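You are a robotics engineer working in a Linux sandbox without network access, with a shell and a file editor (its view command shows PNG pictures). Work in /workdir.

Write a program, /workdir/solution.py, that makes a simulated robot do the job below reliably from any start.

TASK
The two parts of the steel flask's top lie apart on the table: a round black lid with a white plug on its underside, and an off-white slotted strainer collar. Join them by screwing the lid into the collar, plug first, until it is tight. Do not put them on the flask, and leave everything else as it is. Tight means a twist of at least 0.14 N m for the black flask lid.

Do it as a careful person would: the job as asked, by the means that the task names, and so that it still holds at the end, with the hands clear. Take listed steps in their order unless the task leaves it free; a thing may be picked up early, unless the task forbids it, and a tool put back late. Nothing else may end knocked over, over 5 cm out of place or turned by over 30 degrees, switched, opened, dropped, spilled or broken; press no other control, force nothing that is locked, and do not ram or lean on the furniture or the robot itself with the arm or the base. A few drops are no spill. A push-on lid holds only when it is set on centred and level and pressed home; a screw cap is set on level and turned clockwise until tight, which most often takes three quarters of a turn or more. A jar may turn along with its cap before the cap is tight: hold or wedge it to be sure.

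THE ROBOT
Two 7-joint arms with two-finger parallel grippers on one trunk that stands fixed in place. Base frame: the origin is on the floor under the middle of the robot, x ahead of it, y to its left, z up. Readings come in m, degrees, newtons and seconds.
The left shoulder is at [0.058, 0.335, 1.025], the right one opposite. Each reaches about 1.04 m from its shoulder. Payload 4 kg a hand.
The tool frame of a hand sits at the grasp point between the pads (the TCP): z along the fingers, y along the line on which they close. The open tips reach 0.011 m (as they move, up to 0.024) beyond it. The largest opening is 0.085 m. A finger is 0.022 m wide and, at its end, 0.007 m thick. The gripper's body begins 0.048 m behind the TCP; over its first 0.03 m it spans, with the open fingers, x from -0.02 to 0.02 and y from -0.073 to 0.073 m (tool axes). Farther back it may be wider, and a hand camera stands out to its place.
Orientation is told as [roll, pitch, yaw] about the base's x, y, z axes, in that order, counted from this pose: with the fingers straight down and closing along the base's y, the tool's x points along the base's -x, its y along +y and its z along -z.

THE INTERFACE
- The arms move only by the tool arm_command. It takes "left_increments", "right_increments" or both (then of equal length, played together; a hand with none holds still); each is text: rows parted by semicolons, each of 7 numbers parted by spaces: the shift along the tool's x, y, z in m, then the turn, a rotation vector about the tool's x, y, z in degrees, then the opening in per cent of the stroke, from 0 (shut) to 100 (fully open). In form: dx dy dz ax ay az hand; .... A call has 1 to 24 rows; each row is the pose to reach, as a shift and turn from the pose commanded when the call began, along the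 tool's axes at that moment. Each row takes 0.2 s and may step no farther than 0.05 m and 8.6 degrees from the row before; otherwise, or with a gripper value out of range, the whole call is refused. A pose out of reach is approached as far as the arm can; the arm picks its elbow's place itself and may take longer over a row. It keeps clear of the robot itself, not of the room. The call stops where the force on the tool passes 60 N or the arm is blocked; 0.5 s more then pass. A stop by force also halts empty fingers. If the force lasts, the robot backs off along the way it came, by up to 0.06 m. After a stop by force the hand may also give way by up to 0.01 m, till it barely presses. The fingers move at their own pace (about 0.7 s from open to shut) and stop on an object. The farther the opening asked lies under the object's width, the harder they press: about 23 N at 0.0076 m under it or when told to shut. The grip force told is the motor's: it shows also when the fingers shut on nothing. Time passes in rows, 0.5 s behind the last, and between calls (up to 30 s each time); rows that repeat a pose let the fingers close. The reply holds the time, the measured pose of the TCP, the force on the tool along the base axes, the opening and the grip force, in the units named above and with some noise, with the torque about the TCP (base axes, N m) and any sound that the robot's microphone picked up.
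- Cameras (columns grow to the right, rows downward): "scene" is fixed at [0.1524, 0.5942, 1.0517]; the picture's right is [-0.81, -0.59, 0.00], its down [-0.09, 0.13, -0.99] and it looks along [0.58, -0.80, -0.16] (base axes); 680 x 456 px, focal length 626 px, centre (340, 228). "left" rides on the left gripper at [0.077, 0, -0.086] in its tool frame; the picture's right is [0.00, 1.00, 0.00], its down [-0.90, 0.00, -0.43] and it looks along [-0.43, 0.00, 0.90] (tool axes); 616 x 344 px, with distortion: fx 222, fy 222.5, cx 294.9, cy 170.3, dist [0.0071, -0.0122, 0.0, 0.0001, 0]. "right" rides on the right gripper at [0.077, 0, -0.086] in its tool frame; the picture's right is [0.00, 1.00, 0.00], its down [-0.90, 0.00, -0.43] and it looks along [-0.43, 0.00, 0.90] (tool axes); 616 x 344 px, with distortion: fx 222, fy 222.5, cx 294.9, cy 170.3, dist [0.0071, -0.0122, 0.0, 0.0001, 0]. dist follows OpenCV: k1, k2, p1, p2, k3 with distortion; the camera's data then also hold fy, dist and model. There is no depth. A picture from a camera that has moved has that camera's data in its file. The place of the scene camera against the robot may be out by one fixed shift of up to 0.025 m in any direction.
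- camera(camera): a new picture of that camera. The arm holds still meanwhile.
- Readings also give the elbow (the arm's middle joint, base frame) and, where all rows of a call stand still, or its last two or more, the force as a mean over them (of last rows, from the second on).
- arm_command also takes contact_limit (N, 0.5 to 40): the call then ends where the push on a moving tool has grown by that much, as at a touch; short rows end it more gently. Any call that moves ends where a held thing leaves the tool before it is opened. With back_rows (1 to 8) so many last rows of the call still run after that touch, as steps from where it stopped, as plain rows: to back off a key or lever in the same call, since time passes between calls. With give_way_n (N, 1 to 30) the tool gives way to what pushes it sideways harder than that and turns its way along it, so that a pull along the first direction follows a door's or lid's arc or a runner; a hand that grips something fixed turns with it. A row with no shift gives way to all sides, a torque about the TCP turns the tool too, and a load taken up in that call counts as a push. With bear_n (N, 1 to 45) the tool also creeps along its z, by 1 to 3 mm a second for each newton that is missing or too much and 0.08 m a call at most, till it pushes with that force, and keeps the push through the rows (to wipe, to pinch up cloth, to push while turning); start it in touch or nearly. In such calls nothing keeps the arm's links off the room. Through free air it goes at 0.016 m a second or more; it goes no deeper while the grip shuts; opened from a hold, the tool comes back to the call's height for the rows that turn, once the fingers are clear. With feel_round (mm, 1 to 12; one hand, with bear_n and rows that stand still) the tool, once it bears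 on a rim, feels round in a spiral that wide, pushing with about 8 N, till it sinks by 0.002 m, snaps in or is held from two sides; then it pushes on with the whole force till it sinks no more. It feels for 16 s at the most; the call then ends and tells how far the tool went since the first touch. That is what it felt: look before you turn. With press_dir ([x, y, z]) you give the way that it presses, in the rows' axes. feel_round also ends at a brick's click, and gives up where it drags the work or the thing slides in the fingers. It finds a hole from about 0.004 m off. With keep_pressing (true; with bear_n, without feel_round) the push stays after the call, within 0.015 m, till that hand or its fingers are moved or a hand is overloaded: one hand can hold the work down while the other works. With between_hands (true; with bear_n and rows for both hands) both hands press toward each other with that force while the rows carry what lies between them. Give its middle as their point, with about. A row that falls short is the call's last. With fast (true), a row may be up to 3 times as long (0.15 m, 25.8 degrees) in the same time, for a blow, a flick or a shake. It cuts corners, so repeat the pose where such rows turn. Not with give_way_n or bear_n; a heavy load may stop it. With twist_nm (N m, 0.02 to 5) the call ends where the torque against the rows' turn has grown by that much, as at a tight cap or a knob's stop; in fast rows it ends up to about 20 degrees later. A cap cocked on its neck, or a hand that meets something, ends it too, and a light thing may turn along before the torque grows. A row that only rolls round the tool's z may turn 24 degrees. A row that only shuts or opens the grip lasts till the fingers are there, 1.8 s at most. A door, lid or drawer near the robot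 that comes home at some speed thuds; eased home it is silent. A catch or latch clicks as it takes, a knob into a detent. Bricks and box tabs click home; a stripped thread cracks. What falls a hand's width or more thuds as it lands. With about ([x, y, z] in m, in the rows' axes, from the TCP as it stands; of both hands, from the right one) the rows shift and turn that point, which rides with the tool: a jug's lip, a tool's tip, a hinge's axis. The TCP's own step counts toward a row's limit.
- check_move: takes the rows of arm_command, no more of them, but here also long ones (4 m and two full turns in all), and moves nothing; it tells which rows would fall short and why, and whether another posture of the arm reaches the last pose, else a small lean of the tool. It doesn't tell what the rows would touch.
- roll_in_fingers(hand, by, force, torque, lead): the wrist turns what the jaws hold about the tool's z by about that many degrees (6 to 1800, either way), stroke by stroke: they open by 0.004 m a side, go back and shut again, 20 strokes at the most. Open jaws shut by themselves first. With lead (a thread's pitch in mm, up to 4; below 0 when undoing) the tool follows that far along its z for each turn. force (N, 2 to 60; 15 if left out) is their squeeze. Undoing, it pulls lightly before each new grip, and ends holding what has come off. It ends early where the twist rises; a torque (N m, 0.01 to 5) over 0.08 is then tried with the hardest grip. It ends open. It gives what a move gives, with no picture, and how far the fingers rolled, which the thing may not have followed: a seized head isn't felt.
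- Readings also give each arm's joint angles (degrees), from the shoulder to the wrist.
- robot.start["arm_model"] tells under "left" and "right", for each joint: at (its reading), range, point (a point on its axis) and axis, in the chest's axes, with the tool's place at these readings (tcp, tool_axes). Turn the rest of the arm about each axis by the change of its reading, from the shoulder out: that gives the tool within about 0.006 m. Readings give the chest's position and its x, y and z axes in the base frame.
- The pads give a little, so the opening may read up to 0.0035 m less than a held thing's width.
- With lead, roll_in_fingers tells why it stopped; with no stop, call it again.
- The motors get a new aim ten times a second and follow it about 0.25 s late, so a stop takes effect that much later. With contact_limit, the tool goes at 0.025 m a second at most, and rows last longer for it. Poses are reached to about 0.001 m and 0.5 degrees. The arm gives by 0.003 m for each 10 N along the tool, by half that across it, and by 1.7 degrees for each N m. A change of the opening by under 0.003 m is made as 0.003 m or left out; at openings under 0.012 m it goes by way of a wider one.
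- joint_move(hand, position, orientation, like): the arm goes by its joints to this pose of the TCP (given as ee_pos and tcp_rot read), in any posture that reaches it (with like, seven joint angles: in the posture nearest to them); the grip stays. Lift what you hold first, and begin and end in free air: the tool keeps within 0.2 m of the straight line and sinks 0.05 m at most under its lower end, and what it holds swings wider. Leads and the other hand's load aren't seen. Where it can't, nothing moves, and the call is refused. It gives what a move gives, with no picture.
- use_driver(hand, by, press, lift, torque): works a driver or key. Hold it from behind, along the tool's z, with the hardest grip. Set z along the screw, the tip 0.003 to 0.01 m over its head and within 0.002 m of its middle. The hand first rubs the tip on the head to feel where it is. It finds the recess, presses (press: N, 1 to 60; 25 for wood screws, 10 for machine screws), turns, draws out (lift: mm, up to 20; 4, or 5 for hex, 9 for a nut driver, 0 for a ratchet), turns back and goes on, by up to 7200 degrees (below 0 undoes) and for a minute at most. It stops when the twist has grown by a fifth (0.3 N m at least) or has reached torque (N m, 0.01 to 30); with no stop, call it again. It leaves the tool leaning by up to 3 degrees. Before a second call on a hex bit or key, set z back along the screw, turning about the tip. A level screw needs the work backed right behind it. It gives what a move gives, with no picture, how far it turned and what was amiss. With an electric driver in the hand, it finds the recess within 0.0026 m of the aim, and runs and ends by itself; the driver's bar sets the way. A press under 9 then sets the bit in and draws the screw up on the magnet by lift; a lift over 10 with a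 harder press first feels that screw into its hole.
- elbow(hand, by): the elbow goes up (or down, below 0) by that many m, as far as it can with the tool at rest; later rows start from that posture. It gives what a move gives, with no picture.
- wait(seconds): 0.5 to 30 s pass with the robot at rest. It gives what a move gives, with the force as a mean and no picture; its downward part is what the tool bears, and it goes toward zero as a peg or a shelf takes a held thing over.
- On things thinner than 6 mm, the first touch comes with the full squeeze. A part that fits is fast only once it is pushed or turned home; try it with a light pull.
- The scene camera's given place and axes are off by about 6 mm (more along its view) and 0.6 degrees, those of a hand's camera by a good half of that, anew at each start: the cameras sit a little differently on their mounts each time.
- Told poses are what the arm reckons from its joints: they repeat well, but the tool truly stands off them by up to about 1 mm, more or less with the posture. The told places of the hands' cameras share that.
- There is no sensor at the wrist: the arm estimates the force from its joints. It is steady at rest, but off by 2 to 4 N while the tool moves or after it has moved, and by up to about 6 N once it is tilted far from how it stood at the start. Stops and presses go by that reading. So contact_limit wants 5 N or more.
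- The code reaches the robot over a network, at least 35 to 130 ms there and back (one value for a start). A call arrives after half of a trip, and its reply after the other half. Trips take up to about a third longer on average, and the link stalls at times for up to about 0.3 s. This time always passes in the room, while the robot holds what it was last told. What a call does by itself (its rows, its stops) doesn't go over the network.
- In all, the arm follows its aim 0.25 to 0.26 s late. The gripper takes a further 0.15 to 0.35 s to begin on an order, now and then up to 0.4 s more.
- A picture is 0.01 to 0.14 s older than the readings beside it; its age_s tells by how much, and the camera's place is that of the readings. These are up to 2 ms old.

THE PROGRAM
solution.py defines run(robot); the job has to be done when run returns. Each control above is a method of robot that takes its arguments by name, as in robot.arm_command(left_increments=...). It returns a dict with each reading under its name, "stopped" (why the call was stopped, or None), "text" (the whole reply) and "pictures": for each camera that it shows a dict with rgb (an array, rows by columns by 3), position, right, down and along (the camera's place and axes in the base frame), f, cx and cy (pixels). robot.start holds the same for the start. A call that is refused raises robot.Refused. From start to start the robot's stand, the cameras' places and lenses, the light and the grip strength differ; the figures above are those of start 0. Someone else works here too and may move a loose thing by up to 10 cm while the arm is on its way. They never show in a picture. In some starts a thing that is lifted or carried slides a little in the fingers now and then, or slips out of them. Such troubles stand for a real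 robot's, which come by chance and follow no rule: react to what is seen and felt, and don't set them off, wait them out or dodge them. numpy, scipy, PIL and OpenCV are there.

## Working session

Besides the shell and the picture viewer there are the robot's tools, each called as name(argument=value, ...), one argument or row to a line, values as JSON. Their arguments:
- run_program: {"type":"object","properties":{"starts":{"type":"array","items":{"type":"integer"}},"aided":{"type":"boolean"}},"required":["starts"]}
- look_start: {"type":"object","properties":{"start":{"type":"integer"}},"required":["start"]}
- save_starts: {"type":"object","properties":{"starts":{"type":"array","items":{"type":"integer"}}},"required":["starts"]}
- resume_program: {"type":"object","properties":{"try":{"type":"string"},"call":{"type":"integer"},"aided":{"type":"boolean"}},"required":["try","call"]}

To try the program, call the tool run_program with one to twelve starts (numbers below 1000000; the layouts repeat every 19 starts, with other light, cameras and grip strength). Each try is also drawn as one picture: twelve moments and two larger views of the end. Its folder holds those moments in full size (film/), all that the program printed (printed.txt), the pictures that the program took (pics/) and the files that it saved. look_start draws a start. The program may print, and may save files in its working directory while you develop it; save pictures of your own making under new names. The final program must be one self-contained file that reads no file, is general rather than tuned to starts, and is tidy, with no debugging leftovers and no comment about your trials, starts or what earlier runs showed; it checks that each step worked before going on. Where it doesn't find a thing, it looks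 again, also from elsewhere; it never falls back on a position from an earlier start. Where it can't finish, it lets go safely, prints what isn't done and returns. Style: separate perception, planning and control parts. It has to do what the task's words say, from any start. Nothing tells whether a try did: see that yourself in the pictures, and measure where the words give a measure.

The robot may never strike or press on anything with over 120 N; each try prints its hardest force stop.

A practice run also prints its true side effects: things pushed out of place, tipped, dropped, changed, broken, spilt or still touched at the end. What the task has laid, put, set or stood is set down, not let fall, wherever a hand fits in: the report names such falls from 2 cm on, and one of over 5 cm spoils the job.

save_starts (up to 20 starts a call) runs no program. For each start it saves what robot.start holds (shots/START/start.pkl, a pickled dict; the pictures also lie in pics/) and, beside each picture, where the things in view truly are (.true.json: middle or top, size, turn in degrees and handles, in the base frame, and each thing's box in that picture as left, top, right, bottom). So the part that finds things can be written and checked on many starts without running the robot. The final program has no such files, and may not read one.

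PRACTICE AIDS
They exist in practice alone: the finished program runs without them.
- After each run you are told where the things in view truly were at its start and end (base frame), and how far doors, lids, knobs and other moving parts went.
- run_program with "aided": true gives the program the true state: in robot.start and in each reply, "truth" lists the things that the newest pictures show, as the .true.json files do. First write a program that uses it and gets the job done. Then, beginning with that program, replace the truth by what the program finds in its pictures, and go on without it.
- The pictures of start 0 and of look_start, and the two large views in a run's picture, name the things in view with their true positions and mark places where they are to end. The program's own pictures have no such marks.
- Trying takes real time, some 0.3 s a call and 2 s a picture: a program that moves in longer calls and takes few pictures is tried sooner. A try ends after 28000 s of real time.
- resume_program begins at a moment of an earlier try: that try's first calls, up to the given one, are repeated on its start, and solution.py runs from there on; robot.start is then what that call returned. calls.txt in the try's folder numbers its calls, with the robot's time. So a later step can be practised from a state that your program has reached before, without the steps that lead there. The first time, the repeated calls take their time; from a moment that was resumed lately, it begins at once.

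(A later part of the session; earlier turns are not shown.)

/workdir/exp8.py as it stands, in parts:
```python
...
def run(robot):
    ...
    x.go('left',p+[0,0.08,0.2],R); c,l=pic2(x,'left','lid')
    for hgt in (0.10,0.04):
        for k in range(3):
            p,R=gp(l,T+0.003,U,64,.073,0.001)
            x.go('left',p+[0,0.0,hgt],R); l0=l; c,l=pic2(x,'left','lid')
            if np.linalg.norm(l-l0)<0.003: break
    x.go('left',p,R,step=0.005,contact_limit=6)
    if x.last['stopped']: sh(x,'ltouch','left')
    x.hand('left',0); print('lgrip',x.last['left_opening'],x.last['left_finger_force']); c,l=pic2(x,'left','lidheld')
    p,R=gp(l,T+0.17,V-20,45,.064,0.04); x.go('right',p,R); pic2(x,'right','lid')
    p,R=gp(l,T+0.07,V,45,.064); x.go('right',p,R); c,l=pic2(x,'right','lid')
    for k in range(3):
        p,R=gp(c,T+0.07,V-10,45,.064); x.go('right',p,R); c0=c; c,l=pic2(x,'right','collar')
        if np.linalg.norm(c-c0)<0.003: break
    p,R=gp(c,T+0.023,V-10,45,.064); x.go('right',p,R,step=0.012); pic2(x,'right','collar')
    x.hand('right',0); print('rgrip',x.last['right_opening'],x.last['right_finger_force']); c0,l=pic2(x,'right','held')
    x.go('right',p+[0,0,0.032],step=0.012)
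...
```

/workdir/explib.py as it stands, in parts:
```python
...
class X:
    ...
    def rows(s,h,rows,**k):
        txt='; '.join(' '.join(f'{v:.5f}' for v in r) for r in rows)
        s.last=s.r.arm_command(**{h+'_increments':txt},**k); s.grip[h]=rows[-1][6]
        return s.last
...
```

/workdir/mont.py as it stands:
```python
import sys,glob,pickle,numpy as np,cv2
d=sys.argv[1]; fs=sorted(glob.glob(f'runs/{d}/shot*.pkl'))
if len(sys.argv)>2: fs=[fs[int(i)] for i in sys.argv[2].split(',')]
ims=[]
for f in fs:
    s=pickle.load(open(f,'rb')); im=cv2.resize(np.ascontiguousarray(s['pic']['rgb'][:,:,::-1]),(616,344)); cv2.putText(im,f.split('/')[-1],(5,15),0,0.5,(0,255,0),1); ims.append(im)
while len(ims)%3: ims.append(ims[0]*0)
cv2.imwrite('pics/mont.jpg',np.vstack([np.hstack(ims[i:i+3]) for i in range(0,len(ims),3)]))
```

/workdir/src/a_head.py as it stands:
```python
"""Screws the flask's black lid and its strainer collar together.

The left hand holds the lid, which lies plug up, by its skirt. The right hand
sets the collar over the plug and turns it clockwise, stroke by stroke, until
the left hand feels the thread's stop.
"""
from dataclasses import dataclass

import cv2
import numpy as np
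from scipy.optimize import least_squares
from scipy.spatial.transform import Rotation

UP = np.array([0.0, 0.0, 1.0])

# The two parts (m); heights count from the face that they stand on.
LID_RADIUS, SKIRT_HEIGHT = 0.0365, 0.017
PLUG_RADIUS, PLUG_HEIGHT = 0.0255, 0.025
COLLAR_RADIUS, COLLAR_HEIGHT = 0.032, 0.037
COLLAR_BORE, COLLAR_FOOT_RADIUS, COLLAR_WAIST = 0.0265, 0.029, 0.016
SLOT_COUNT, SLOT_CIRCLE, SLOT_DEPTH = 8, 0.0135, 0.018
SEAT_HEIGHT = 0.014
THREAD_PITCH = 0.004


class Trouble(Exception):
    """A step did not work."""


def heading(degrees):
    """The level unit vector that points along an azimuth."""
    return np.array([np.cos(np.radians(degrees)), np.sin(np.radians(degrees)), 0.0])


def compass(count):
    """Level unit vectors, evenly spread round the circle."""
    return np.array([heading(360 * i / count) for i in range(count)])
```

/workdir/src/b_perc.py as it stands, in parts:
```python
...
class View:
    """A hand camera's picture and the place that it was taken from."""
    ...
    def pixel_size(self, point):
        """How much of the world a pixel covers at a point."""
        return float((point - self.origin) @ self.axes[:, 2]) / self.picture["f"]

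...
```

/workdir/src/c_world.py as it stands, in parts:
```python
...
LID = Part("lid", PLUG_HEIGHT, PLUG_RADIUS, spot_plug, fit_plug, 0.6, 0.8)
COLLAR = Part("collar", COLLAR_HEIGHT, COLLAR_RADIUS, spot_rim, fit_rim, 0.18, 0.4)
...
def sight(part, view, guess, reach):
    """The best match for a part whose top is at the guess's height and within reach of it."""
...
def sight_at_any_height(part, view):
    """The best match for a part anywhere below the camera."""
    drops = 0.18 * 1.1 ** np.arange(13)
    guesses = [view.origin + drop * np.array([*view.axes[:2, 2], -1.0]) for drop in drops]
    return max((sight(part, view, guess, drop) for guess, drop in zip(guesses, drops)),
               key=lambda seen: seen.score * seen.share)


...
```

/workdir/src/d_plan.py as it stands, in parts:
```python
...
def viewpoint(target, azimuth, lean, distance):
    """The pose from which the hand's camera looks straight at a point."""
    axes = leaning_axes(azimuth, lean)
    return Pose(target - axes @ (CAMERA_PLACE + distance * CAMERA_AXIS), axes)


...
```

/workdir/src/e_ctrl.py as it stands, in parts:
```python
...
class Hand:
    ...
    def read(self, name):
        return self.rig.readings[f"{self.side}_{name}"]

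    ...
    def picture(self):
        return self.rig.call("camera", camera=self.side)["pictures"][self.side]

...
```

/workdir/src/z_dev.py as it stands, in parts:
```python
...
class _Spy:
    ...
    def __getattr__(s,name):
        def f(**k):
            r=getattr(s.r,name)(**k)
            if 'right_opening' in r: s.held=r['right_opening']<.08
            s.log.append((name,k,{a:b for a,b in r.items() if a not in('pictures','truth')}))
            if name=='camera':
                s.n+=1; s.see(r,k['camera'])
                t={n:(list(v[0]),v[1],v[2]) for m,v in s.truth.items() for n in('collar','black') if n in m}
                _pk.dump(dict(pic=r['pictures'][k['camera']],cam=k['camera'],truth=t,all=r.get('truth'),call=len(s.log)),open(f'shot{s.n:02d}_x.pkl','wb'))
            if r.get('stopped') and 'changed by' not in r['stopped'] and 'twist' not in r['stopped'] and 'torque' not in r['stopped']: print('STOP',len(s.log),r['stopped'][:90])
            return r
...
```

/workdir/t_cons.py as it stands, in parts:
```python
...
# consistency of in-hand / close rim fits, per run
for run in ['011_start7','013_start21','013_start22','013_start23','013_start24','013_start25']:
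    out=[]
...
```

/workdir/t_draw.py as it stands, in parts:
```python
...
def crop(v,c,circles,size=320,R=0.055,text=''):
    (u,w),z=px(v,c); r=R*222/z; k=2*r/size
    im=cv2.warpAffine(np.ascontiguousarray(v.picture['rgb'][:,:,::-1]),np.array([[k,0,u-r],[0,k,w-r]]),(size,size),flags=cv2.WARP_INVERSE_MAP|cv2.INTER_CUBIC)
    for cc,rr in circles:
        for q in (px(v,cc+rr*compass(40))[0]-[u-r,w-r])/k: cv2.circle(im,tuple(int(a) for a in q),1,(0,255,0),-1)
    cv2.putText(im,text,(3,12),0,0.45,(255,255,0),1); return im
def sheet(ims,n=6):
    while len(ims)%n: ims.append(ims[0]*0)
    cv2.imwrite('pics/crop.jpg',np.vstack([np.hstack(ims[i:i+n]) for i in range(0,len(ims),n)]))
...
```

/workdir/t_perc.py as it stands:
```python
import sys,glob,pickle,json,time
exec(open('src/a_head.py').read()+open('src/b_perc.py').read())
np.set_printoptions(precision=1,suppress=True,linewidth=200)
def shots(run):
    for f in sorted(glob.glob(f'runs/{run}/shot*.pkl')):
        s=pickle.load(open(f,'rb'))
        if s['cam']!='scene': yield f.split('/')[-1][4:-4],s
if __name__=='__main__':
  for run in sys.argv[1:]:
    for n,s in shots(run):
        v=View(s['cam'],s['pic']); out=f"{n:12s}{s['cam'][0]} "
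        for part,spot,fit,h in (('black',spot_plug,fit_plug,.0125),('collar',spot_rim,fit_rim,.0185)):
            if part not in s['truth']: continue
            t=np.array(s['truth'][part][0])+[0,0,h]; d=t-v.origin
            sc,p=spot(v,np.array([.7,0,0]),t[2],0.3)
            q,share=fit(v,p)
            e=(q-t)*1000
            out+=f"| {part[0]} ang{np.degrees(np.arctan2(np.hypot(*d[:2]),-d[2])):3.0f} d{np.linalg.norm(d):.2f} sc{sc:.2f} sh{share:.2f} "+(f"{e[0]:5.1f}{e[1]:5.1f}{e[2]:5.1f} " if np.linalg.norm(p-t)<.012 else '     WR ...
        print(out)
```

run_program(
  starts=[27,28,29,30,31,32,33,34],
  aided=true,
)

```text
start 27: the program ran to its end; ended at 32 s after 29 calls; force stops 0; side effects: none; picture: runs/016_start27/film.png
truly, at the start (base frame, m): white strainer collar middle [0.736, -0.052, 0.758], turned -90.0 degrees; wipe pack lid middle [0.685, -0.255, 0.79], turned to -0.0 degrees (shut 0.0, open 150.0); wet wipe pack middle [0.685, -0.256, 0.766], turned -158.0 degrees; crumpled wipe middle [0.641, -0.052, 0.748], its own corners [[0.618, 0.014, 0.745], [0.59, -0.071, 0.75], [0.662, -0.13, 0.749], [0.656, 0.031, 0.743]], 51% lying open; black flask lid middle [0.694, 0.078, 0.752], turned -90.0 degrees; used toothpick middle [0.697, 0.002, 0.741], turned -114.0 degrees; steel flask middle [0.871, -0.08, 0.846], turned 150.0 degrees; folded wipe middle [0.796, 0.084, 0.74], its own corners [[0.861, 0.148, 0.74], [0.828, -0.014, 0.74], [0.77, 0.008, 0.74], [0.855, 0.143, 0.741]], 63% lying open; steel cup middle [0.915, -0.373, 0.766], turned -90.0 degrees; water bottle middle [0.919, -0.005, 0.829], turned -90.0 degrees
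truly, at the end (base frame, m): white strainer collar middle [0.736, -0.052, 0.758], turned -90.0 degrees; wipe pack lid middle [0.685, -0.255, 0.79], turned to -0.0 degrees (shut 0.0, open 150.0); crumpled wipe middle [0.641, -0.052, 0.748], its own corners [[0.618, 0.014, 0.745], [0.59, -0.071, 0.75], [0.662, -0.13, 0.749], [0.656, 0.031, 0.743]], 51% lying open; wet wipe pack middle [0.685, -0.256, 0.766], turned -158.0 degrees; used toothpick middle [0.697, 0.002, 0.741], turned -114.0 degrees; steel flask middle [0.871, -0.08, 0.846], turned 150.0 degrees; black flask lid middle [0.694, 0.078, 0.752], turned -90.0 degrees; water bottle middle [0.919, -0.005, 0.829], turned -90.0 degrees; folded wipe middle [0.796, 0.084, 0.74], its own corners [[0.861, 0.148, 0.74], [0.828, -0.014, 0.74], [0.77, 0.008, 0.74], [0.855, 0.143, 0.741]], 63% lying open
truly, parts that move: wipe pack lid turns from 0 (shut) to 150 (open) degrees: -0 at the start, -0 to -0 on the way, -0 at the end; flat remote channel up key slides from 0 (shut) to 1 (open) mm: -0 at the start, -0 to -0 on the way, -0 at the end; flat remote channel down key slides from 0 (shut) to 1 (open) mm: -0 at the start, -0 to -0 on the way, -0 at the end; flat remote mute key slides from 0 (shut) to 1 (open) mm: -0 at the start, -0 to -0 on the way, -0 at the end; flat remote back key slides from 0 (shut) to 1 (open) mm: -0 at the start, -0 to -0 on the way, -0 at the end; flat remote brighter key slides from 0 (shut) to 1 (open) mm: -0 at the start, -0 to -0 on the way, -0 at the end; flat remote number nine key slides from 0 (shut) to 1 (open) mm: -0 at the start, -0 to -0 on the way, -0 at the end; flat remote number six key slides from 0 (shut) to 1 (open) mm: -0 at the start, -0 to -0 on the way, -0 at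 the end
survey 27 T 0.5 lid [-0.1 -0.8] col [0.2 1.3] [-31, 51, -17, 60, -43, 97, 117] 0.1 1.0395
Not done: the left arm cannot reach a pose.

start 28: the program ran to its end; ended at 22 s after 17 calls; force stops 0; side effects: none; picture: runs/016_start28/film.png
truly, at the start (base frame, m): white strainer collar middle [0.686, -0.052, 0.758], turned -90.0 degrees; black flask lid middle [0.644, 0.078, 0.752], turned -90.0 degrees; wipe pack lid middle [0.635, -0.255, 0.79], turned to -0.0 degrees (shut 0.0, open 150.0); crumpled wipe middle [0.591, -0.052, 0.748], its own corners [[0.568, 0.014, 0.745], [0.54, -0.071, 0.75], [0.612, -0.13, 0.749], [0.606, 0.031, 0.743]], 51% lying open; wet wipe pack middle [0.635, -0.256, 0.766], turned -158.0 degrees; folded wipe middle [0.746, 0.084, 0.74], its own corners [[0.811, 0.148, 0.74], [0.778, -0.014, 0.74], [0.72, 0.008, 0.74], [0.805, 0.143, 0.741]], 63% lying open; used toothpick middle [0.647, 0.002, 0.741], turned -114.0 degrees; steel flask middle [0.821, -0.08, 0.846], turned 150.0 degrees
truly, at the end (base frame, m): white strainer collar middle [0.686, -0.052, 0.758], turned -90.0 degrees; wipe pack lid middle [0.635, -0.255, 0.79], turned to -0.0 degrees (shut 0.0, open 150.0); crumpled wipe middle [0.591, -0.052, 0.748], its own corners [[0.568, 0.014, 0.745], [0.54, -0.071, 0.75], [0.612, -0.13, 0.749], [0.606, 0.031, 0.743]], 51% lying open; steel flask middle [0.821, -0.08, 0.846], turned 150.0 degrees; wet wipe pack middle [0.635, -0.256, 0.766], turned -158.0 degrees; used toothpick middle [0.647, 0.002, 0.741], turned -114.0 degrees; black flask lid middle [0.644, 0.078, 0.752], turned -90.0 degrees; water bottle middle [0.869, -0.005, 0.829], turned -90.0 degrees; folded wipe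 middle [0.746, 0.084, 0.74], its own corners [[0.811, 0.148, 0.74], [0.778, -0.014, 0.74], [0.72, 0.008, 0.74], [0.805, 0.143, 0.741]], 63% lying open; blue bottle cap middle [1.011, -0.135, 0.898], turned -90.0 degrees; flat remote channel down key middle [0.929, 0.213, 0.754], slid to -0.0 (shut 0.0, open 0.001); flat remote channel up key middle [0.931, 0.201, 0.754], slid to -0.0 (shut 0.0, open 0.001)
truly, parts that move: wipe pack lid turns from 0 (shut) to 150 (open) degrees: -0 at the start, -0 to -0 on the way, -0 at the end; flat remote channel down key slides from 0 (shut) to 1 (open) mm: -0 at the start, -0 to -0 on the way, -0 at the end; flat remote channel up key slides from 0 (shut) to 1 (open) mm: -0 at the start, -0 to -0 on the way, -0 at the end
survey 15 T -740.0 lid [-644.  -78.] col [-686.   52.] [-32, 51, -19, 61, -42, 96, 116] 0.1 1.0409
Not done: the left arm cannot reach a pose.

start 29: the program ran to its end; ended at 177 s after 138 calls; force stops 0; side effects: none; picture: runs/016_start29/film.png
truly, at the start (base frame, m): white strainer collar middle [0.736, -0.002, 0.758], turned -90.0 degrees; wipe pack lid middle [0.685, -0.205, 0.79], turned to -0.0 degrees (shut 0.0, open 150.0); wet wipe pack middle [0.685, -0.206, 0.766], turned -158.0 degrees; crumpled wipe middle [0.641, -0.002, 0.748], its own corners [[0.618, 0.064, 0.745], [0.59, -0.021, 0.75], [0.663, -0.08, 0.749], [0.656, 0.081, 0.743]], 51% lying open; black flask lid middle [0.694, 0.128, 0.752], turned -90.0 degrees; used toothpick middle [0.698, 0.052, 0.741], turned -114.0 degrees; steel flask middle [0.871, -0.03, 0.846], turned 150.0 degrees; folded wipe middle [0.796, 0.134, 0.74], its own corners [[0.861, 0.198, 0.74], [0.828, 0.036, 0.74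], [0.77, 0.058, 0.74], [0.855, 0.193, 0.741]], 63% lying open
truly, at the end (base frame, m): 
truly, parts that move: wipe pack lid turns from 0 (shut) to 150 (open) degrees: -0 at the start, -0 to -0 on the way, -0 at the end; flat remote mute key slides from 0 (shut) to 1 (open) mm: -0 at the start, -0 to -0 on the way, -0 at the end; flat remote volume down key slides from 0 (shut) to 1 (open) mm: -0 at the start, -0 to -0 on the way, -0 at the end; flat remote brighter key slides from 0 (shut) to 1 (open) mm: -0 at the start, -0 to -0 on the way, -0 at the end; flat remote number nine key slides from 0 (shut) to 1 (open) mm: -0 at the start, -0 to -0 on the way, -0 at the end; flat remote number six key slides from 0 (shut) to 1 (open) mm: -0 at the start, -0 to -0 on the way, -0 at the end; flat remote channel up key slides from 0 (shut) to 1 (open) mm: -0 at the start, -0 to -0 on the way, -0 at the end; flat remote channel down key slides from 0 (shut) to 1 (open) mm: -0 at the start, -0 to -0 on the way, -0 at the end
survey 27 T -0.5 lid [-0.8 -0.4] col [-0.1 -0.3] [25, 58, 17, 36, -14, 86, 79] 0.0 0.9141
hold_lid 39 T -1.2 lid [ 0.3 -1.1] col [ 0.3 -0.3] [-11, 81, -11, 46, -51, 78, 126] 31.8 0.7583
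mount_collar 63 T -1.2 lid [ 0.2 -1.1] c-l [ 0.  0. 20.] 180 180 rel 332.0 [11, 76, -29, 38, -17, 57, 86]
Tight after 372 degrees, at a twist of 0.57 N m.
tighten 134 T -1.2 lid [ 3.2 -2.1] c-l [ 0.  0. 16.] 180 180 rel 332.0 [8, 75, -36, 47, -10, 47, 80]
24:0.03 24:0.00 24:-0.08 24:0.20 24:0.07 24:0.13 24:-0.28 24:0.19 24:0.06 24:-0.11 24:-0.04 24:0.05 24:0.04 24:0.33 8:0.49 8:0.57

start 30: the program ran to its end; ended at 28 s after 28 calls; force stops 0; side effects: none; picture: runs/016_start30/film.png
truly, at the start (base frame, m): white strainer collar middle [0.736, -0.052, 0.758], turned -90.0 degrees; black flask lid middle [0.694, 0.078, 0.752], turned -90.0 degrees; wipe pack lid middle [0.685, -0.255, 0.79], turned to -0.0 degrees (shut 0.0, open 150.0); wet wipe pack middle [0.685, -0.256, 0.766], turned -158.0 degrees; crumpled wipe middle [0.641, -0.052, 0.748], its own corners [[0.618, 0.014, 0.745], [0.59, -0.071, 0.75], [0.662, -0.13, 0.749], [0.656, 0.031, 0.743]], 51% lying open; folded wipe middle [0.796, 0.084, 0.74], its own corners [[0.861, 0.148, 0.74], [0.828, -0.014, 0.74], [0.77, 0.008, 0.74], [0.855, 0.143, 0.741]], 63% lying open
truly, at the end (base frame, m): white strainer collar middle [0.736, -0.052, 0.758], turned -90.0 degrees; wipe pack lid middle [0.685, -0.255, 0.79], turned to -0.0 degrees (shut 0.0, open 150.0); crumpled wipe middle [0.641, -0.052, 0.748], its own corners [[0.618, 0.014, 0.745], [0.59, -0.071, 0.75], [0.662, -0.13, 0.749], [0.656, 0.031, 0.743]], 51% lying open; wet wipe pack middle [0.685, -0.256, 0.766], turned -158.0 degrees; used toothpick middle [0.697, 0.002, 0.741], turned -114.0 degrees; steel flask middle [0.871, -0.08, 0.846], turned 150.0 degrees; black flask lid middle [0.694, 0.078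, 0.752], turned -90.0 degrees; water bottle middle [0.919, -0.005, 0.829], turned -90.0 degrees; folded wipe middle [0.796, 0.084, 0.74], its own corners [[0.861, 0.148, 0.74], [0.828, -0.014, 0.74], [0.77, 0.008, 0.74], [0.855, 0.143, 0.741]], 63% lying open
truly, parts that move: wipe pack lid turns from 0 (shut) to 150 (open) degrees: -0 at the start, -0 to -0 on the way, -0 at the end; flat remote channel up key slides from 0 (shut) to 1 (open) mm: -0 at the start, -0 to -0 on the way, -0 at the end; flat remote channel down key slides from 0 (shut) to 1 (open) mm: -0 at the start, -0 to -0 on the way, -0 at the end; flat remote back key slides from 0 (shut) to 1 (open) mm: -0 at the start, -0 to -0 on the way, -0 at the end; flat remote volume down key slides from 0 (shut) to 1 (open) mm: -0 at the start, -0 to -0 on the way, -0 at the end; flat remote brighter key slides from 0 (shut) to 1 (open) mm: -0 at the start, -0 to -0 on the way, -0 at the end; flat remote number nine key slides from 0 (shut) to 1 (open) mm: -0 at the start, -0 to -0 on the way, -0 at the end; flat remote number six key slides from 0 (shut) to 1 (open) mm: -0 at the start, -0 to -0 on the way, -0 at the end
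survey 26 T 0.6 lid [-0.2  0.5] col [-0.3  1.8] [-31, 52, -18, 60, -43, 97, 117] 0.0 1.04
Not done: the left arm cannot reach a pose.

start 31: the program ran to its end; ended at 31 s after 29 calls; force stops 0; side effects: none; picture: runs/016_start31/film.png
truly, at the start (base frame, m): white strainer collar middle [0.736, -0.052, 0.758], turned -90.0 degrees; wipe pack lid middle [0.685, -0.255, 0.79], turned to -0.0 degrees (shut 0.0, open 150.0); wet wipe pack middle [0.685, -0.255, 0.766], turned -158.0 degrees; black flask lid middle [0.694, 0.078, 0.752], turned -90.0 degrees; crumpled wipe middle [0.641, -0.052, 0.748], its own corners [[0.618, 0.014, 0.745], [0.59, -0.071, 0.75], [0.663, -0.13, 0.749], [0.656, 0.031, 0.743]], 51% lying open; used toothpick middle [0.697, 0.002, 0.741], turned -114.0 degrees; folded wipe middle [0.796, 0.084, 0.74], its own corners [[0.861, 0.148, 0.74], [0.828, -0.014, 0.74], [0.77, 0.008, 0.74], [0.855, 0.144, 0.741]], 63% lying open; steel flask middle [0.871, -0.08, 0.846], turned 150.0 degrees
truly, at the end (base frame, m): white strainer collar middle [0.736, -0.052, 0.758], turned -90.0 degrees; wipe pack lid middle [0.685, -0.255, 0.79], turned to -0.0 degrees (shut 0.0, open 150.0); crumpled wipe middle [0.641, -0.052, 0.748], its own corners [[0.618, 0.014, 0.745], [0.59, -0.071, 0.75], [0.663, -0.13, 0.749], [0.656, 0.031, 0.743]], 51% lying open; wet wipe pack middle [0.685, -0.255, 0.766], turned -158.0 degrees; used toothpick middle [0.697, 0.002, 0.741], turned -114.0 degrees; steel flask middle [0.871, -0.08, 0.846], turned 150.0 degrees; black flask lid middle [0.694, 0.078, 0.752], turned -90.0 degrees; water bottle middle [0.919, -0.004, 0.829], turned -90.0 degrees; folded wipe middle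 [0.796, 0.084, 0.74], its own corners [[0.861, 0.148, 0.74], [0.828, -0.014, 0.74], [0.77, 0.008, 0.74], [0.855, 0.144, 0.741]], 63% lying open
truly, parts that move: wipe pack lid turns from 0 (shut) to 150 (open) degrees: -0 at the start, -0 to -0 on the way, -0 at the end; flat remote channel down key slides from 0 (shut) to 1 (open) mm: -0 at the start, -0 to -0 on the way, -0 at the end; flat remote back key slides from 0 (shut) to 1 (open) mm: -0 at the start, -0 to -0 on the way, -0 at the end; flat remote volume down key slides from 0 (shut) to 1 (open) mm: -0 at the start, -0 to -0 on the way, -0 at the end; flat remote brighter key slides from 0 (shut) to 1 (open) mm: -0 at the start, -0 to -0 on the way, -0 at the end; flat remote number nine key slides from 0 (shut) to 1 (open) mm: -0 at the start, -0 to -0 on the way, -0 at the end; flat remote number six key slides from 0 (shut) to 1 (open) mm: -0 at the start, -0 to -0 on the way, -0 at the end; flat remote number three key slides from 0 (shut) to 1 (open) mm: -0 at the start, -0 to -0 on the way, -0 at the end
survey 27 T -0.3 lid [-1.4  1.4] col [-0.7  2.5] [-31, 51, -17, 61, -44, 97, 118] 0.0 1.0399
Not done: the left arm cannot reach a pose.

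start 32: the program ran to its end; ended at 32 s after 28 calls; force stops 0; side effects: none; picture: runs/016_start32/film.png
truly, at the start (base frame, m): white strainer collar middle [0.736, -0.052, 0.758], turned -90.0 degrees; wipe pack lid middle [0.685, -0.255, 0.79], turned to -0.0 degrees (shut 0.0, open 150.0); crumpled wipe middle [0.641, -0.052, 0.748], its own corners [[0.618, 0.014, 0.745], [0.59, -0.071, 0.75], [0.662, -0.13, 0.749], [0.656, 0.031, 0.743]], 51% lying open; wet wipe pack middle [0.685, -0.256, 0.766], turned -158.0 degrees; black flask lid middle [0.694, 0.078, 0.752], turned -90.0 degrees; steel flask middle [0.871, -0.08, 0.846], turned 150.0 degrees; folded wipe middle [0.796, 0.084, 0.74], its own corners [[0.861, 0.148, 0.74], [0.828, -0.014, 0.74], [0.77, 0.008, 0.74], [0.855, 0.143, 0.741]], 63% lying open
truly, at the end (base frame, m): white strainer collar middle [0.736, -0.052, 0.758], turned -90.0 degrees; wipe pack lid middle [0.685, -0.255, 0.79], turned to -0.0 degrees (shut 0.0, open 150.0); crumpled wipe middle [0.641, -0.052, 0.748], its own corners [[0.618, 0.014, 0.745], [0.59, -0.071, 0.75], [0.662, -0.13, 0.749], [0.656, 0.031, 0.743]], 51% lying open; wet wipe pack middle [0.685, -0.256, 0.766], turned -158.0 degrees; used toothpick middle [0.697, 0.002, 0.741], turned -114.0 degrees; steel flask middle [0.871, -0.08, 0.846], turned 150.0 degrees; black flask lid middle [0.694, 0.078, 0.752], turned -90.0 degrees; water bottle middle [0.919, -0.005, 0.829], turned -90.0 degrees; folded wipe middle [0.796, 0.084, 0.74], its own corners [[0.861, 0.148, 0.74], [0.828, -0.014, 0.74], [0.77, 0.008, 0.74], [0.855, 0.143, 0.741]], 63% lying open
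truly, parts that move: wipe pack lid turns from 0 (shut) to 150 (open) degrees: -0 at the start, -0 to -0 on the way, -0 at the end; flat remote channel up key slides from 0 (shut) to 1 (open) mm: -0 at the start, -0 to -0 on the way, -0 at the end; flat remote channel down key slides from 0 (shut) to 1 (open) mm: -0 at the start, -0 to -0 on the way, -0 at the end; flat remote mute key slides from 0 (shut) to 1 (open) mm: -0 at the start, -0 to -0 on the way, -0 at the end; flat remote back key slides from 0 (shut) to 1 (open) mm: -0 at the start, -0 to -0 on the way, -0 at the end; flat remote brighter key slides from 0 (shut) to 1 (open) mm: -0 at the start, -0 to -0 on the way, -0 at the end; flat remote number nine key slides from 0 (shut) to 1 (open) mm: -0 at the start, -0 to -0 on the way, -0 at the end; flat remote number six key slides from 0 (shut) to 1 (open) mm: -0 at the start, -0 to -0 on the way, -0 at the end
survey 26 T 1.0 lid [0.1 2.2] col [1.  3.7] [-31, 52, -17, 60, -43, 97, 117] 0.1 1.0404
Not done: the left arm cannot reach a pose.

start 33: the program ran to its end; ended at 28 s after 28 calls; force stops 0; side effects: none; picture: runs/016_start33/film.png
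truly, at the start (base frame, m): white strainer collar middle [0.736, -0.052, 0.758], turned -90.0 degrees; wipe pack lid middle [0.685, -0.255, 0.79], turned to -0.0 degrees (shut 0.0, open 150.0); wet wipe pack middle [0.685, -0.255, 0.766], turned -158.0 degrees; crumpled wipe middle [0.641, -0.052, 0.748], its own corners [[0.618, 0.014, 0.745], [0.59, -0.071, 0.75], [0.663, -0.13, 0.749], [0.656, 0.031, 0.743]], 51% lying open; used toothpick middle [0.697, 0.002, 0.741], turned -114.0 degrees; steel flask middle [0.871, -0.08, 0.846], turned 150.0 degrees; black flask lid middle [0.694, 0.078, 0.752], turned -90.0 degrees
truly, at the end (base frame, m): white strainer collar middle [0.736, -0.052, 0.758], turned -90.0 degrees; wipe pack lid middle [0.685, -0.255, 0.79], turned to -0.0 degrees (shut 0.0, open 150.0); crumpled wipe middle [0.641, -0.052, 0.748], its own corners [[0.618, 0.014, 0.745], [0.59, -0.071, 0.75], [0.663, -0.13, 0.749], [0.656, 0.031, 0.743]], 51% lying open; wet wipe pack middle [0.685, -0.255, 0.766], turned -158.0 degrees; used toothpick middle [0.697, 0.002, 0.741], turned -114.0 degrees; steel flask middle [0.871, -0.08, 0.846], turned 150.0 degrees; black flask lid middle [0.694, 0.078, 0.752], turned -90.0 degrees; water bottle middle [0.919, -0.004, 0.829], turned -90.0 degrees; folded wipe middle [0.796, 0.084, 0.74], its own corners [[0.861, 0.148, 0.74], [0.828, -0.014, 0.74], [0.77, 0.008, 0.74], [0.855, 0.144, 0.741]], 63% lying open
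truly, parts that move: wipe pack lid turns from 0 (shut) to 150 (open) degrees: -0 at the start, -0 to -0 on the way, -0 at the end; flat remote channel down key slides from 0 (shut) to 1 (open) mm: -0 at the start, -0 to -0 on the way, -0 at the end; flat remote back key slides from 0 (shut) to 1 (open) mm: -0 at the start, -0 to -0 on the way, -0 at the end; flat remote volume down key slides from 0 (shut) to 1 (open) mm: -0 at the start, -0 to -0 on the way, -0 at the end; flat remote brighter key slides from 0 (shut) to 1 (open) mm: -0 at the start, -0 to -0 on the way, -0 at the end; flat remote number nine key slides from 0 (shut) to 1 (open) mm: -0 at the start, -0 to -0 on the way, -0 at the end; flat remote number six key slides from 0 (shut) to 1 (open) mm: -0 at the start, -0 to -0 on the way, -0 at the end; flat remote number three key slides from 0 (shut) to 1 (open) mm: -0 at the start, -0 to -0 on the way, -0 at the end
survey 26 T 0.2 lid [-0.1  1.2] col [0.8 2.2] [-31, 52, -17, 60, -43, 98, 117] 0.1 1.0394
Not done: the left arm cannot reach a pose.

start 34: the program ran to its end; ended at 29 s after 28 calls; force stops 0; side effects: none; picture: runs/016_start34/film.png
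truly, at the start (base frame, m): white strainer collar middle [0.736, -0.052, 0.758], turned -90.0 degrees; wipe pack lid middle [0.685, -0.255, 0.79], turned to -0.0 degrees (shut 0.0, open 150.0); wet wipe pack middle [0.685, -0.256, 0.766], turned -158.0 degrees; black flask lid middle [0.694, 0.078, 0.752], turned -90.0 degrees; crumpled wipe middle [0.641, -0.052, 0.748], its own corners [[0.618, 0.014, 0.745], [0.59, -0.071, 0.75], [0.662, -0.13, 0.749], [0.656, 0.031, 0.743]], 51% lying open; used toothpick middle [0.697, 0.002, 0.741], turned -114.0 degrees; folded wipe middle [0.796, 0.084, 0.74], its own corners [[0.861, 0.148, 0.74], [0.828, -0.014, 0.74], [0.77, 0.008, 0.74], [0.855, 0.143, 0.741]], 63% lying open
truly, at the end (base frame, m): white strainer collar middle [0.736, -0.052, 0.758], turned -90.0 degrees; wipe pack lid middle [0.685, -0.255, 0.79], turned to -0.0 degrees (shut 0.0, open 150.0); crumpled wipe middle [0.641, -0.052, 0.748], its own corners [[0.618, 0.014, 0.745], [0.59, -0.071, 0.75], [0.662, -0.13, 0.749], [0.656, 0.031, 0.743]], 51% lying open; wet wipe pack middle [0.685, -0.256, 0.766], turned -158.0 degrees; used toothpick middle [0.697, 0.002, 0.741], turned -114.0 degrees; steel flask middle [0.871, -0.08, 0.846], turned 150.0 degrees; black flask lid middle [0.694, 0.078, 0.752], turned -90.0 degrees; water bottle middle [0.919, -0.005, 0.829], turned -90.0 degrees; folded wipe middle [0.796, 0.084, 0.74], its own corners [[0.861, 0.148, 0.74], [0.828, -0.014, 0.74], [0.77, 0.008, 0.74], [0.855, 0.143, 0.741]], 63% lying open
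truly, parts that move: wipe pack lid turns from 0 (shut) to 150 (open) degrees: -0 at the start, -0 to -0 on the way, -0 at the end; flat remote channel up key slides from 0 (shut) to 1 (open) mm: -0 at the start, -0 to -0 on the way, -0 at the end; flat remote channel down key slides from 0 (shut) to 1 (open) mm: -0 at the start, -0 to -0 on the way, -0 at the end; flat remote mute key slides from 0 (shut) to 1 (open) mm: -0 at the start, -0 to -0 on the way, -0 at the end; flat remote back key slides from 0 (shut) to 1 (open) mm: -0 at the start, -0 to -0 on the way, -0 at the end; flat remote brighter key slides from 0 (shut) to 1 (open) mm: -0 at the start, -0 to -0 on the way, -0 at the end; flat remote number nine key slides from 0 (shut) to 1 (open) mm: -0 at the start, -0 to -0 on the way, -0 at the end
survey 26 T 0.9 lid [-0.4  3.1] col [-0.1  4. ] [-31, 51, -16, 61, -44, 97, 118] 0.0 1.0396
Not done: the left arm cannot reach a pose.
```

```bash
cd /workdir
cat src/*.py > /tmp/x.py; python3 - <<'EOF'
import pickle
for r in('016_start27','016_start28'):
    for i,(n,k,a) in enumerate(pickle.load(open(f'runs/{r}/log.pkl','rb'))):
        if n=='check_move' and 'short' in a['text']: print(r,i,a['text'][:250])
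EOF
cat > t_28.py <<'EOF'
from t_draw import *
exec(open('src/c_world.py').read())
for run in sorted(glob.glob('runs/016*')+glob.glob('runs/015*')):
    n,s=next(shots(run[5:])); v=View(s['cam'],s['pic']); t=np.array(s['truth']['black'][0])+[0,0,.0125]
    a=sight_at_any_height(LID,v); b=sight(LID,v,t,.02)
    print(run,f'{a.score:.2f} {a.share:.2f}',(a.top-t)*1000,f'{b.score:.2f} {b.share:.2f}',(b.top-t)*1000)
EOF
python3 t_28.py; python3 mont.py 016_start28 0,1,2 2>&1 | tail -1;  python3 mont.py 016_start29 0,1,3,4,5,6,9,10,11
```

```text
016_start27 23 left hand would fall short: row 1 (row 1: joint 4 at its end (1 is at the shoulder); short by 0.005 m and 6.0 degrees; another posture of the arm reaches the last pose)
016_start27 26 left hand would fall short: row 1 (row 1: joint 4 at its end (1 is at the shoulder); short by 0.013 m and 3.0 degrees; another posture of the arm reaches the last pose)
016_start28 11 left hand would fall short: row 1, 2 (row 1: joint 6 at its end (1 is at the shoulder); short by 0.023 m and 0.0 degrees; no clear posture reaches the last pose from here; it does with the tool turned by [-1.0, -7.0, 13.0] degrees about the base axes
016_start28 14 left hand would fall short: row 1, 2 (row 1: joint 6 at its end (1 is at the shoulder); short by 0.027 m and 0.0 degrees; no clear posture reaches the last pose from here; it does with the tool turned by [-1.0, -7.0, 13.0] degrees about the base axes
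runs/015_start20 0.78 0.72 [-6.9 15.7 22.2] 0.77 0.76 [-6.7 15.  20.8]
runs/015_start26 0.94 0.76 [-1.6  4.8  7.1] 0.90 0.76 [-1.8  5.3  7.8]
runs/016_start27 1.08 0.79 [ 2.5 -4.1 -1.3] 1.07 0.80 [ 2.5 -4.  -1.2]
runs/016_start28 0.54 0.69 [-2.2 19.8 25.4] 0.53 0.64 [-3.6 25.7 36. ]
runs/016_start29 1.16 0.92 [ 3.3 -2.5  0.5] 1.14 0.92 [ 3.3 -2.5  0.5]
runs/016_start30 0.95 0.68 [-1.9  6.9  9.8] 0.95 0.64 [-3.1 10.5 14.2]
runs/016_start31 0.95 0.82 [-3.  -2.9 -3.5] 0.94 0.83 [-3.  -2.9 -3.6]
runs/016_start32 0.99 0.69 [-5.2 16.  24.3] 1.02 0.74 [-2.9 10.8 17.2]
runs/016_start33 1.20 0.64 [ 2.1 -6.2 -4.9] 1.18 0.66 [ 2.  -6.1 -4.8]
runs/016_start34 1.12 0.79 [-2.5 21.1 27.5] 1.11 0.77 [-3.  22.  29.1]
IndexError: list index out of range
```

View /workdir/pics/mont.jpg

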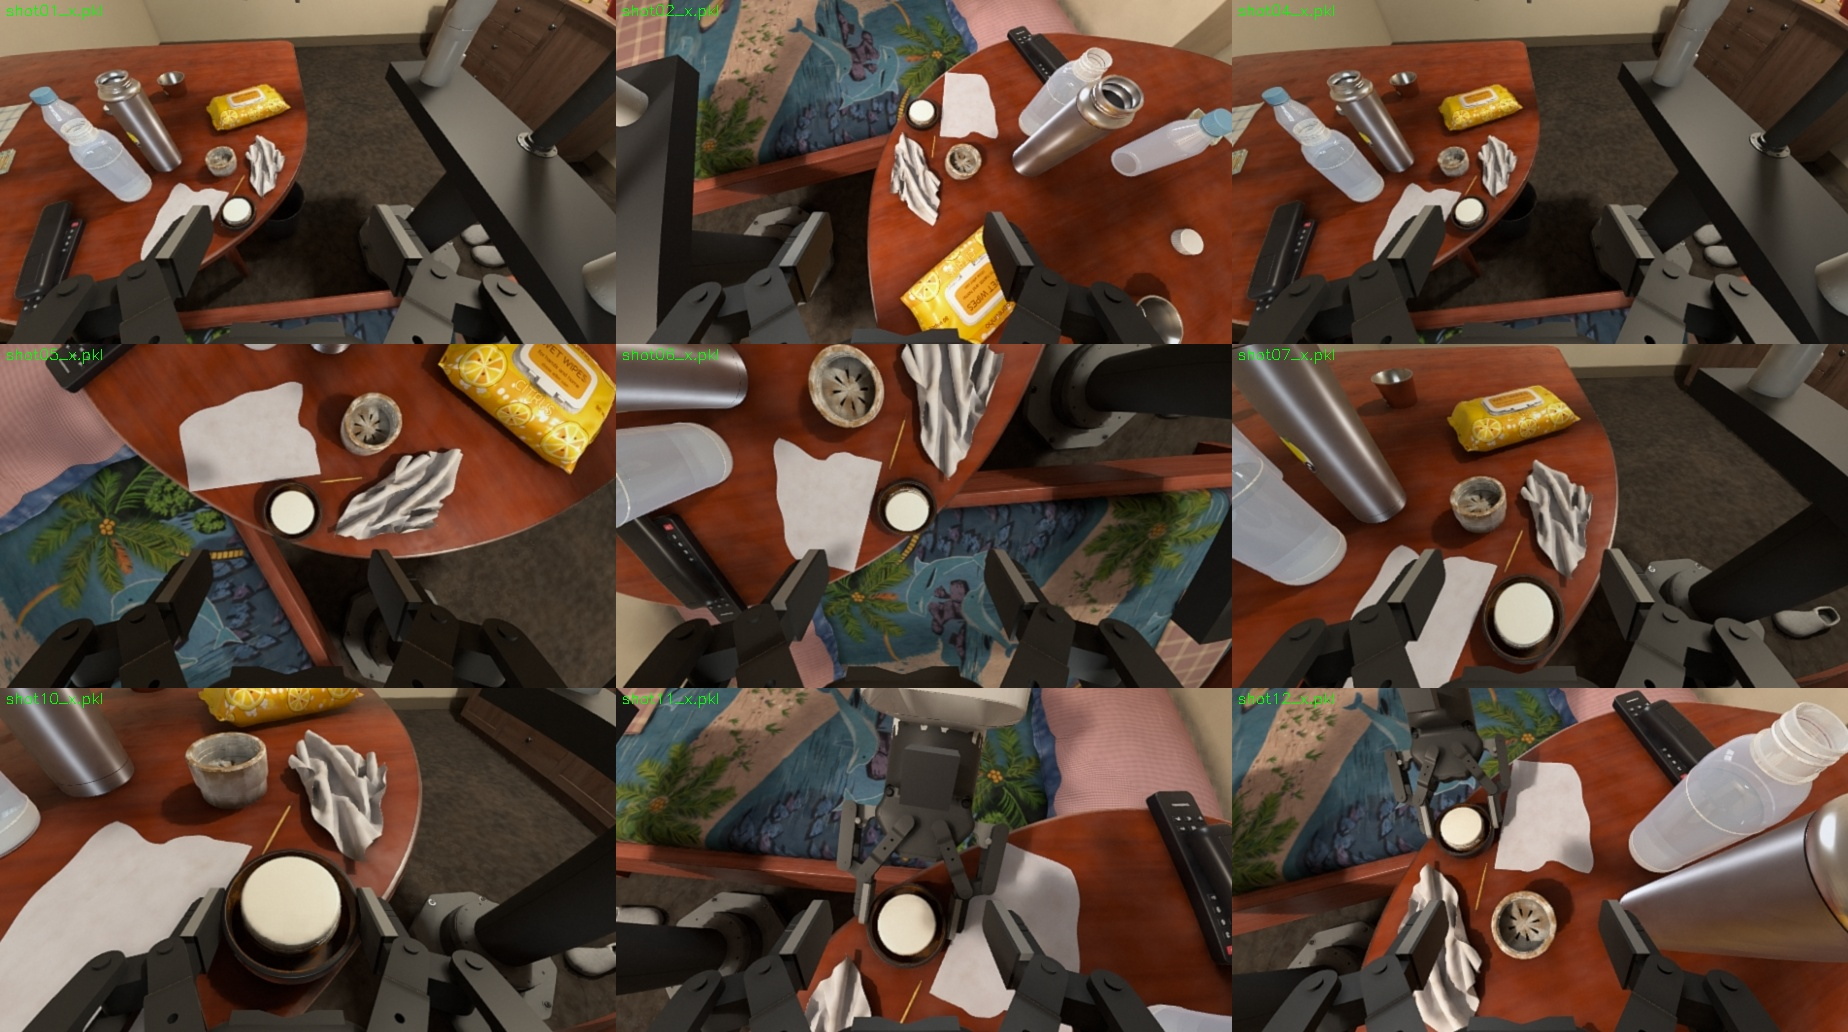

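```bash
cd /workdir && cat > t_29.py <<'EOF'
from t_draw import *
exec(open('src/c_world.py').read())
ims=[]
for run,idx in [('016_start28',0),('016_start34',0),('016_start32',0),('016_start34',1),('016_start34',4),('016_start29',0),('015_start26',5),('015_start26',6),('015_start26',8),('015_start26',9),('015_start26',10),('015_start20',10)]:
    n,s=list(shots(run))[idx]; v=View(s['cam'],s['pic']); t=np.array(s['truth']['black'][0])+[0,0,.0125]
    b=sight(LID,v,t,.02)
    ims.append(crop(v,b.top,[(b.top,PLUG_RADIUS),(b.top-.008*UP,LID_RADIUS)],text=f'{run[-2:]} {n} {b.score:.2f} {b.share:.2f} {(b.top-t)*1000}'))
sheet(ims)
EOF
python3 t_29.py
```

```text
(no output)
```

View /workdir/pics/crop.jpg

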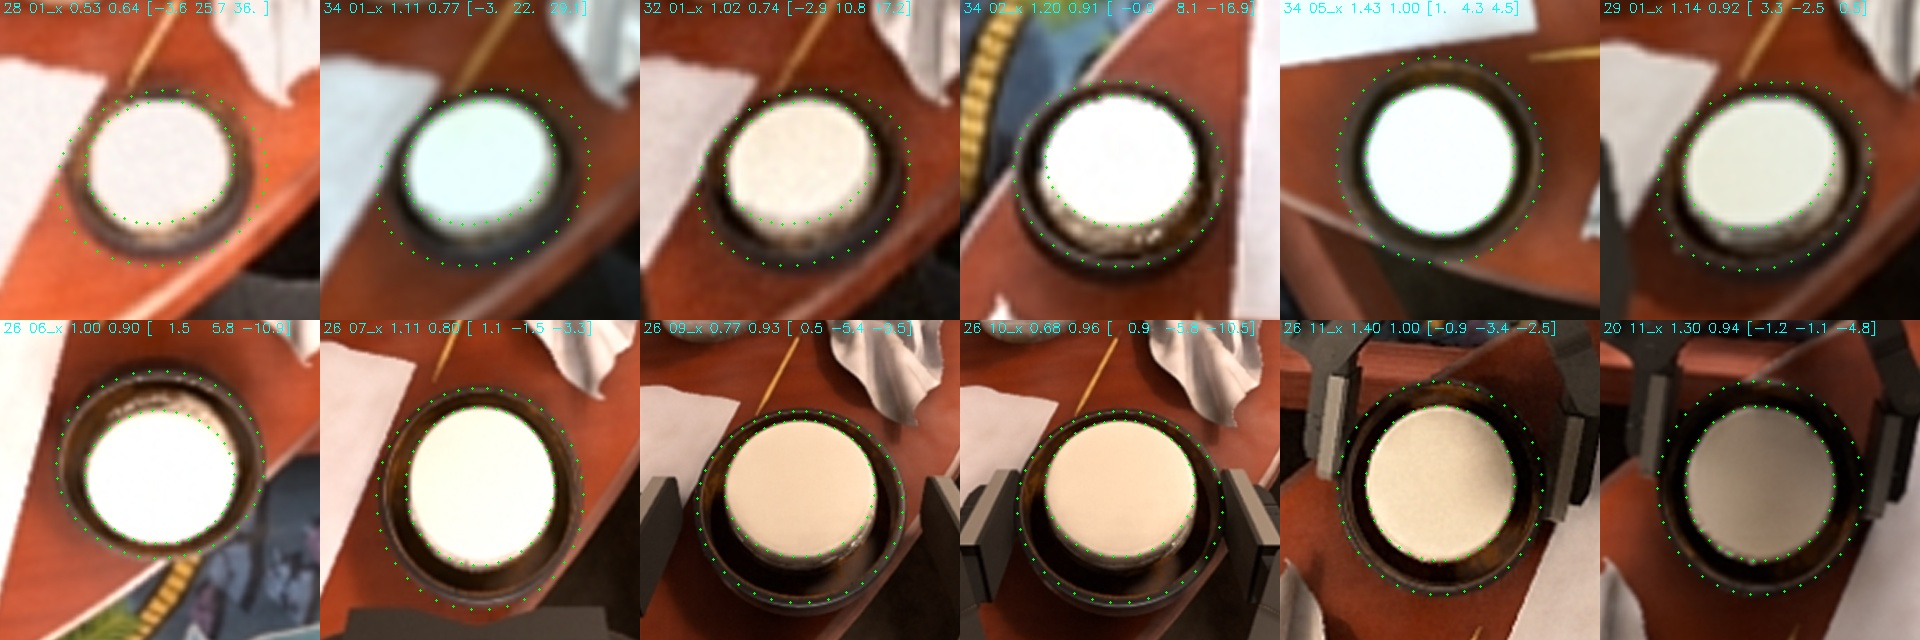

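```bash
cd /workdir && cat > t_cal.py <<'EOF'
from t_perc import *
exec(open('src/c_world.py').read())
import multiprocessing as mp, os
def collect(run):
    out=[]; first={}
    L=list(shots(run))
    if os.path.exists(f'runs/{run}/start.pkl'):
        st=pickle.load(open(f'runs/{run}/start.pkl','rb'))
        L=[L[0]]+[('st',dict(cam=c,pic=st['pictures'][c],truth=L[0][1]['truth'],call=0)) for c in('left','right')]+L[1:]
    log=pickle.load(open(f'runs/{run}/log.pkl','rb')) if os.path.exists(f'runs/{run}/log.pkl') else None
    for n,s in L:
        for k,(part,name,h) in enumerate(((LID,'black',.0125),(COLLAR,'collar',.0185))):
            if name not in s['truth']: continue
            t=np.array(s['truth'][name][0]); first.setdefault(name,t)
            if log is not None:
                if any(a.get(('left_opening','right_opening')[k],1)<.08 for _,_,a in log[:s['call']]): continue
            elif int(n[:2])>((4,9)[k] if '013' in run else (5,11)[k]): continue
            t=np.array([*first[name][:2],.74+part.height])
            v=View(s['cam'],s['pic']); b=sight(part,v,t,.025)
            if b.clean or (b.sure and b.share>.6): out.append((run,s['cam'],k,b.top,t,v.origin,v.axes,v.pixel_size(t),b.share,b.score,n))
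    return out
if __name__=='__main__':
    runs=['011_start7']+[r[5:] for r in sorted(glob.glob('runs/013_start2[1-5]')+glob.glob('runs/01[5-9]*')+glob.glob('runs/02*'))]
    cv2.setNumThreads(1)
    with mp.Pool(2) as p: D=sum(p.map(collect,runs),[])
    pickle.dump((runs,D),open('cal.pkl','wb'))
    N=len(runs)*12+10; rows=[]; rhs=[]; meta=[]
    for run,cam,k,m,t,o,A,px,share,score,n in D:
        H=np.zeros((3,N)); i=runs.index(run)*12+6*(cam=='right'); d=t-o; part=(LID,COLLAR)[k]
        H[:,i:i+3]=-A; H[:,i+3:i+6]=np.cross(d,A.T).T; g=N-10+5*k
        H[:,g:g+3]=np.eye(3); H[:,g+3]=-d/part.radius; H[:,g+4]=-d/part.radius*px
        C=(np.hypot(.3*px,.0004))**2*np.eye(3)+(np.hypot((.5,.25)[k]*px,.0002)/part.radius)**2*np.outer(d,d)
        W=np.linalg.inv(np.linalg.cholesky(C)); rows.append((H,W)); rhs.append(m-t); meta.append((k,d,px,part.radius,share,run,n))
    pri=np.r_[([.004]*3+[.006]*3)*2*len(runs),[.0006,.0006,.003,.003,2]*2]
    w=np.ones(len(rows))
    for it in range(5):
        M=np.vstack([W@H*wi for (H,W),wi in zip(rows,w)]+[np.diag(1/pri)]); b=np.r_[np.concatenate([W@r*wi for (H,W),r,wi in zip(rows,rhs,w)]),np.zeros(N)]
        x=np.linalg.lstsq(M,b,rcond=None)[0]; res=[r-H@x for (H,W),r in zip(rows,rhs)]
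        w=np.array([1/np.sqrt(1+(np.linalg.norm(W@e)/3)**4) for (H,W),e in zip(rows,res)])
    np.set_printoptions(precision=2); sd=np.sqrt(np.diag(np.linalg.inv(M.T@M)))
    for k in(0,1): print(('lid','collar')[k],'dx dy dz dr(mm)',x[N-10+5*k:][:4]*1000,'bias px',x[N-10+5*k+4].round(2),'sd',sd[N-10+5*k:][:4]*1000,sd[N-10+5*k+4].round(2))
    m=x[:-10].reshape(-1,6); print('mount rms',np.sqrt((m[:,:3]**2).mean(0))*1000,np.degrees(np.sqrt((m[:,3:]**2).mean(0))))
    for k in(0,1):
        for lo,hi in((0,15),(15,30),(30,45),(45,70)):
          for dl,dh in((0,.2),(.2,.32),(.32,.7)):
            R=[]
            for (kk,d,px,r,share,run,n),e in zip(meta,res):
                a=np.degrees(np.arctan2(np.hypot(*d[:2]),-d[2])); n_=np.linalg.norm(d)
                if kk==k and lo<=a<hi and dl<=n_<dh:
                    u=d/n_; s_=np.cross(u,UP); s_/=np.linalg.norm(s_); R.append([e@s_*1000,e@np.cross(s_,u)*1000,-e@u/n_*r*1000,px*1000])
            if len(R)>2: R=np.array(R); print(k,(lo,hi),(dl,dh),len(R),'mean',R.mean(0),'sd',R.std(0)[:3])
EOF
time python3 t_cal.py 2>&1 | grep -v -i warn
```

```text
lid dx dy dz dr(mm) [-0.77  0.26 -1.68  0.01] bias px 0.03 sd [0.14 0.14 0.22 0.18] 0.14
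collar dx dy dz dr(mm) [-0.16  0.36 -0.25 -0.26] bias px 0.35 sd [0.17 0.15 0.21 0.12] 0.08
mount rms [2.16 1.97 4.02] [0.19 0.19 0.16]
0 (0, 15) (0.2, 0.32) 14 mean [-0.14 -0.21  0.05  1.07] sd [0.39 0.46 0.19]
0 (15, 30) (0, 0.2) 13 mean [-0.02  0.19 -0.11  0.63] sd [0.13 0.47 0.48]
0 (15, 30) (0.2, 0.32) 6 mean [ 0.09 -0.1  -0.16  1.01] sd [0.23 0.46 0.48]
0 (15, 30) (0.32, 0.7) 8 mean [-0.14 -0.32  0.54  1.58] sd [0.16 0.3  0.79]
0 (30, 45) (0.32, 0.7) 47 mean [ 0.09 -0.17  0.07  1.96] sd [0.45 0.78 0.74]
0 (45, 70) (0.32, 0.7) 5 mean [-0.01  0.27 -0.44  1.79] sd [0.18 0.43 0.16]
1 (0, 15) (0, 0.2) 19 mean [ 0.08 -0.04  0.01  0.64] sd [0.29 0.2  0.17]
1 (0, 15) (0.2, 0.32) 6 mean [-0.18 -0.26  0.01  0.91] sd [0.1  0.1  0.07]
1 (15, 30) (0.2, 0.32) 13 mean [-0.1  -0.17  0.19  1.11] sd [0.35 0.32 0.19]
1 (15, 30) (0.32, 0.7) 19 mean [-0.13  0.    0.1   1.78] sd [0.23 0.19 0.18]
1 (30, 45) (0.2, 0.32) 7 mean [ 0.18  0.11 -0.02  1.17] sd [0.19 0.28 0.12]
1 (30, 45) (0.32, 0.7) 16 mean [-0.04  0.11 -0.    1.85] sd [0.25 0.37 0.23]
1 (45, 70) (0.2, 0.32) 22 mean [-0.07 -0.05 -0.06  0.9 ] sd [0.28 0.3  0.13]
1 (45, 70) (0.32, 0.7) 17 mean [-0.02  0.17 -0.21  2.23] sd [0.2  0.36 0.17]
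real	0m5.099s
user	0m9.629s
sys	0m0.400s
```

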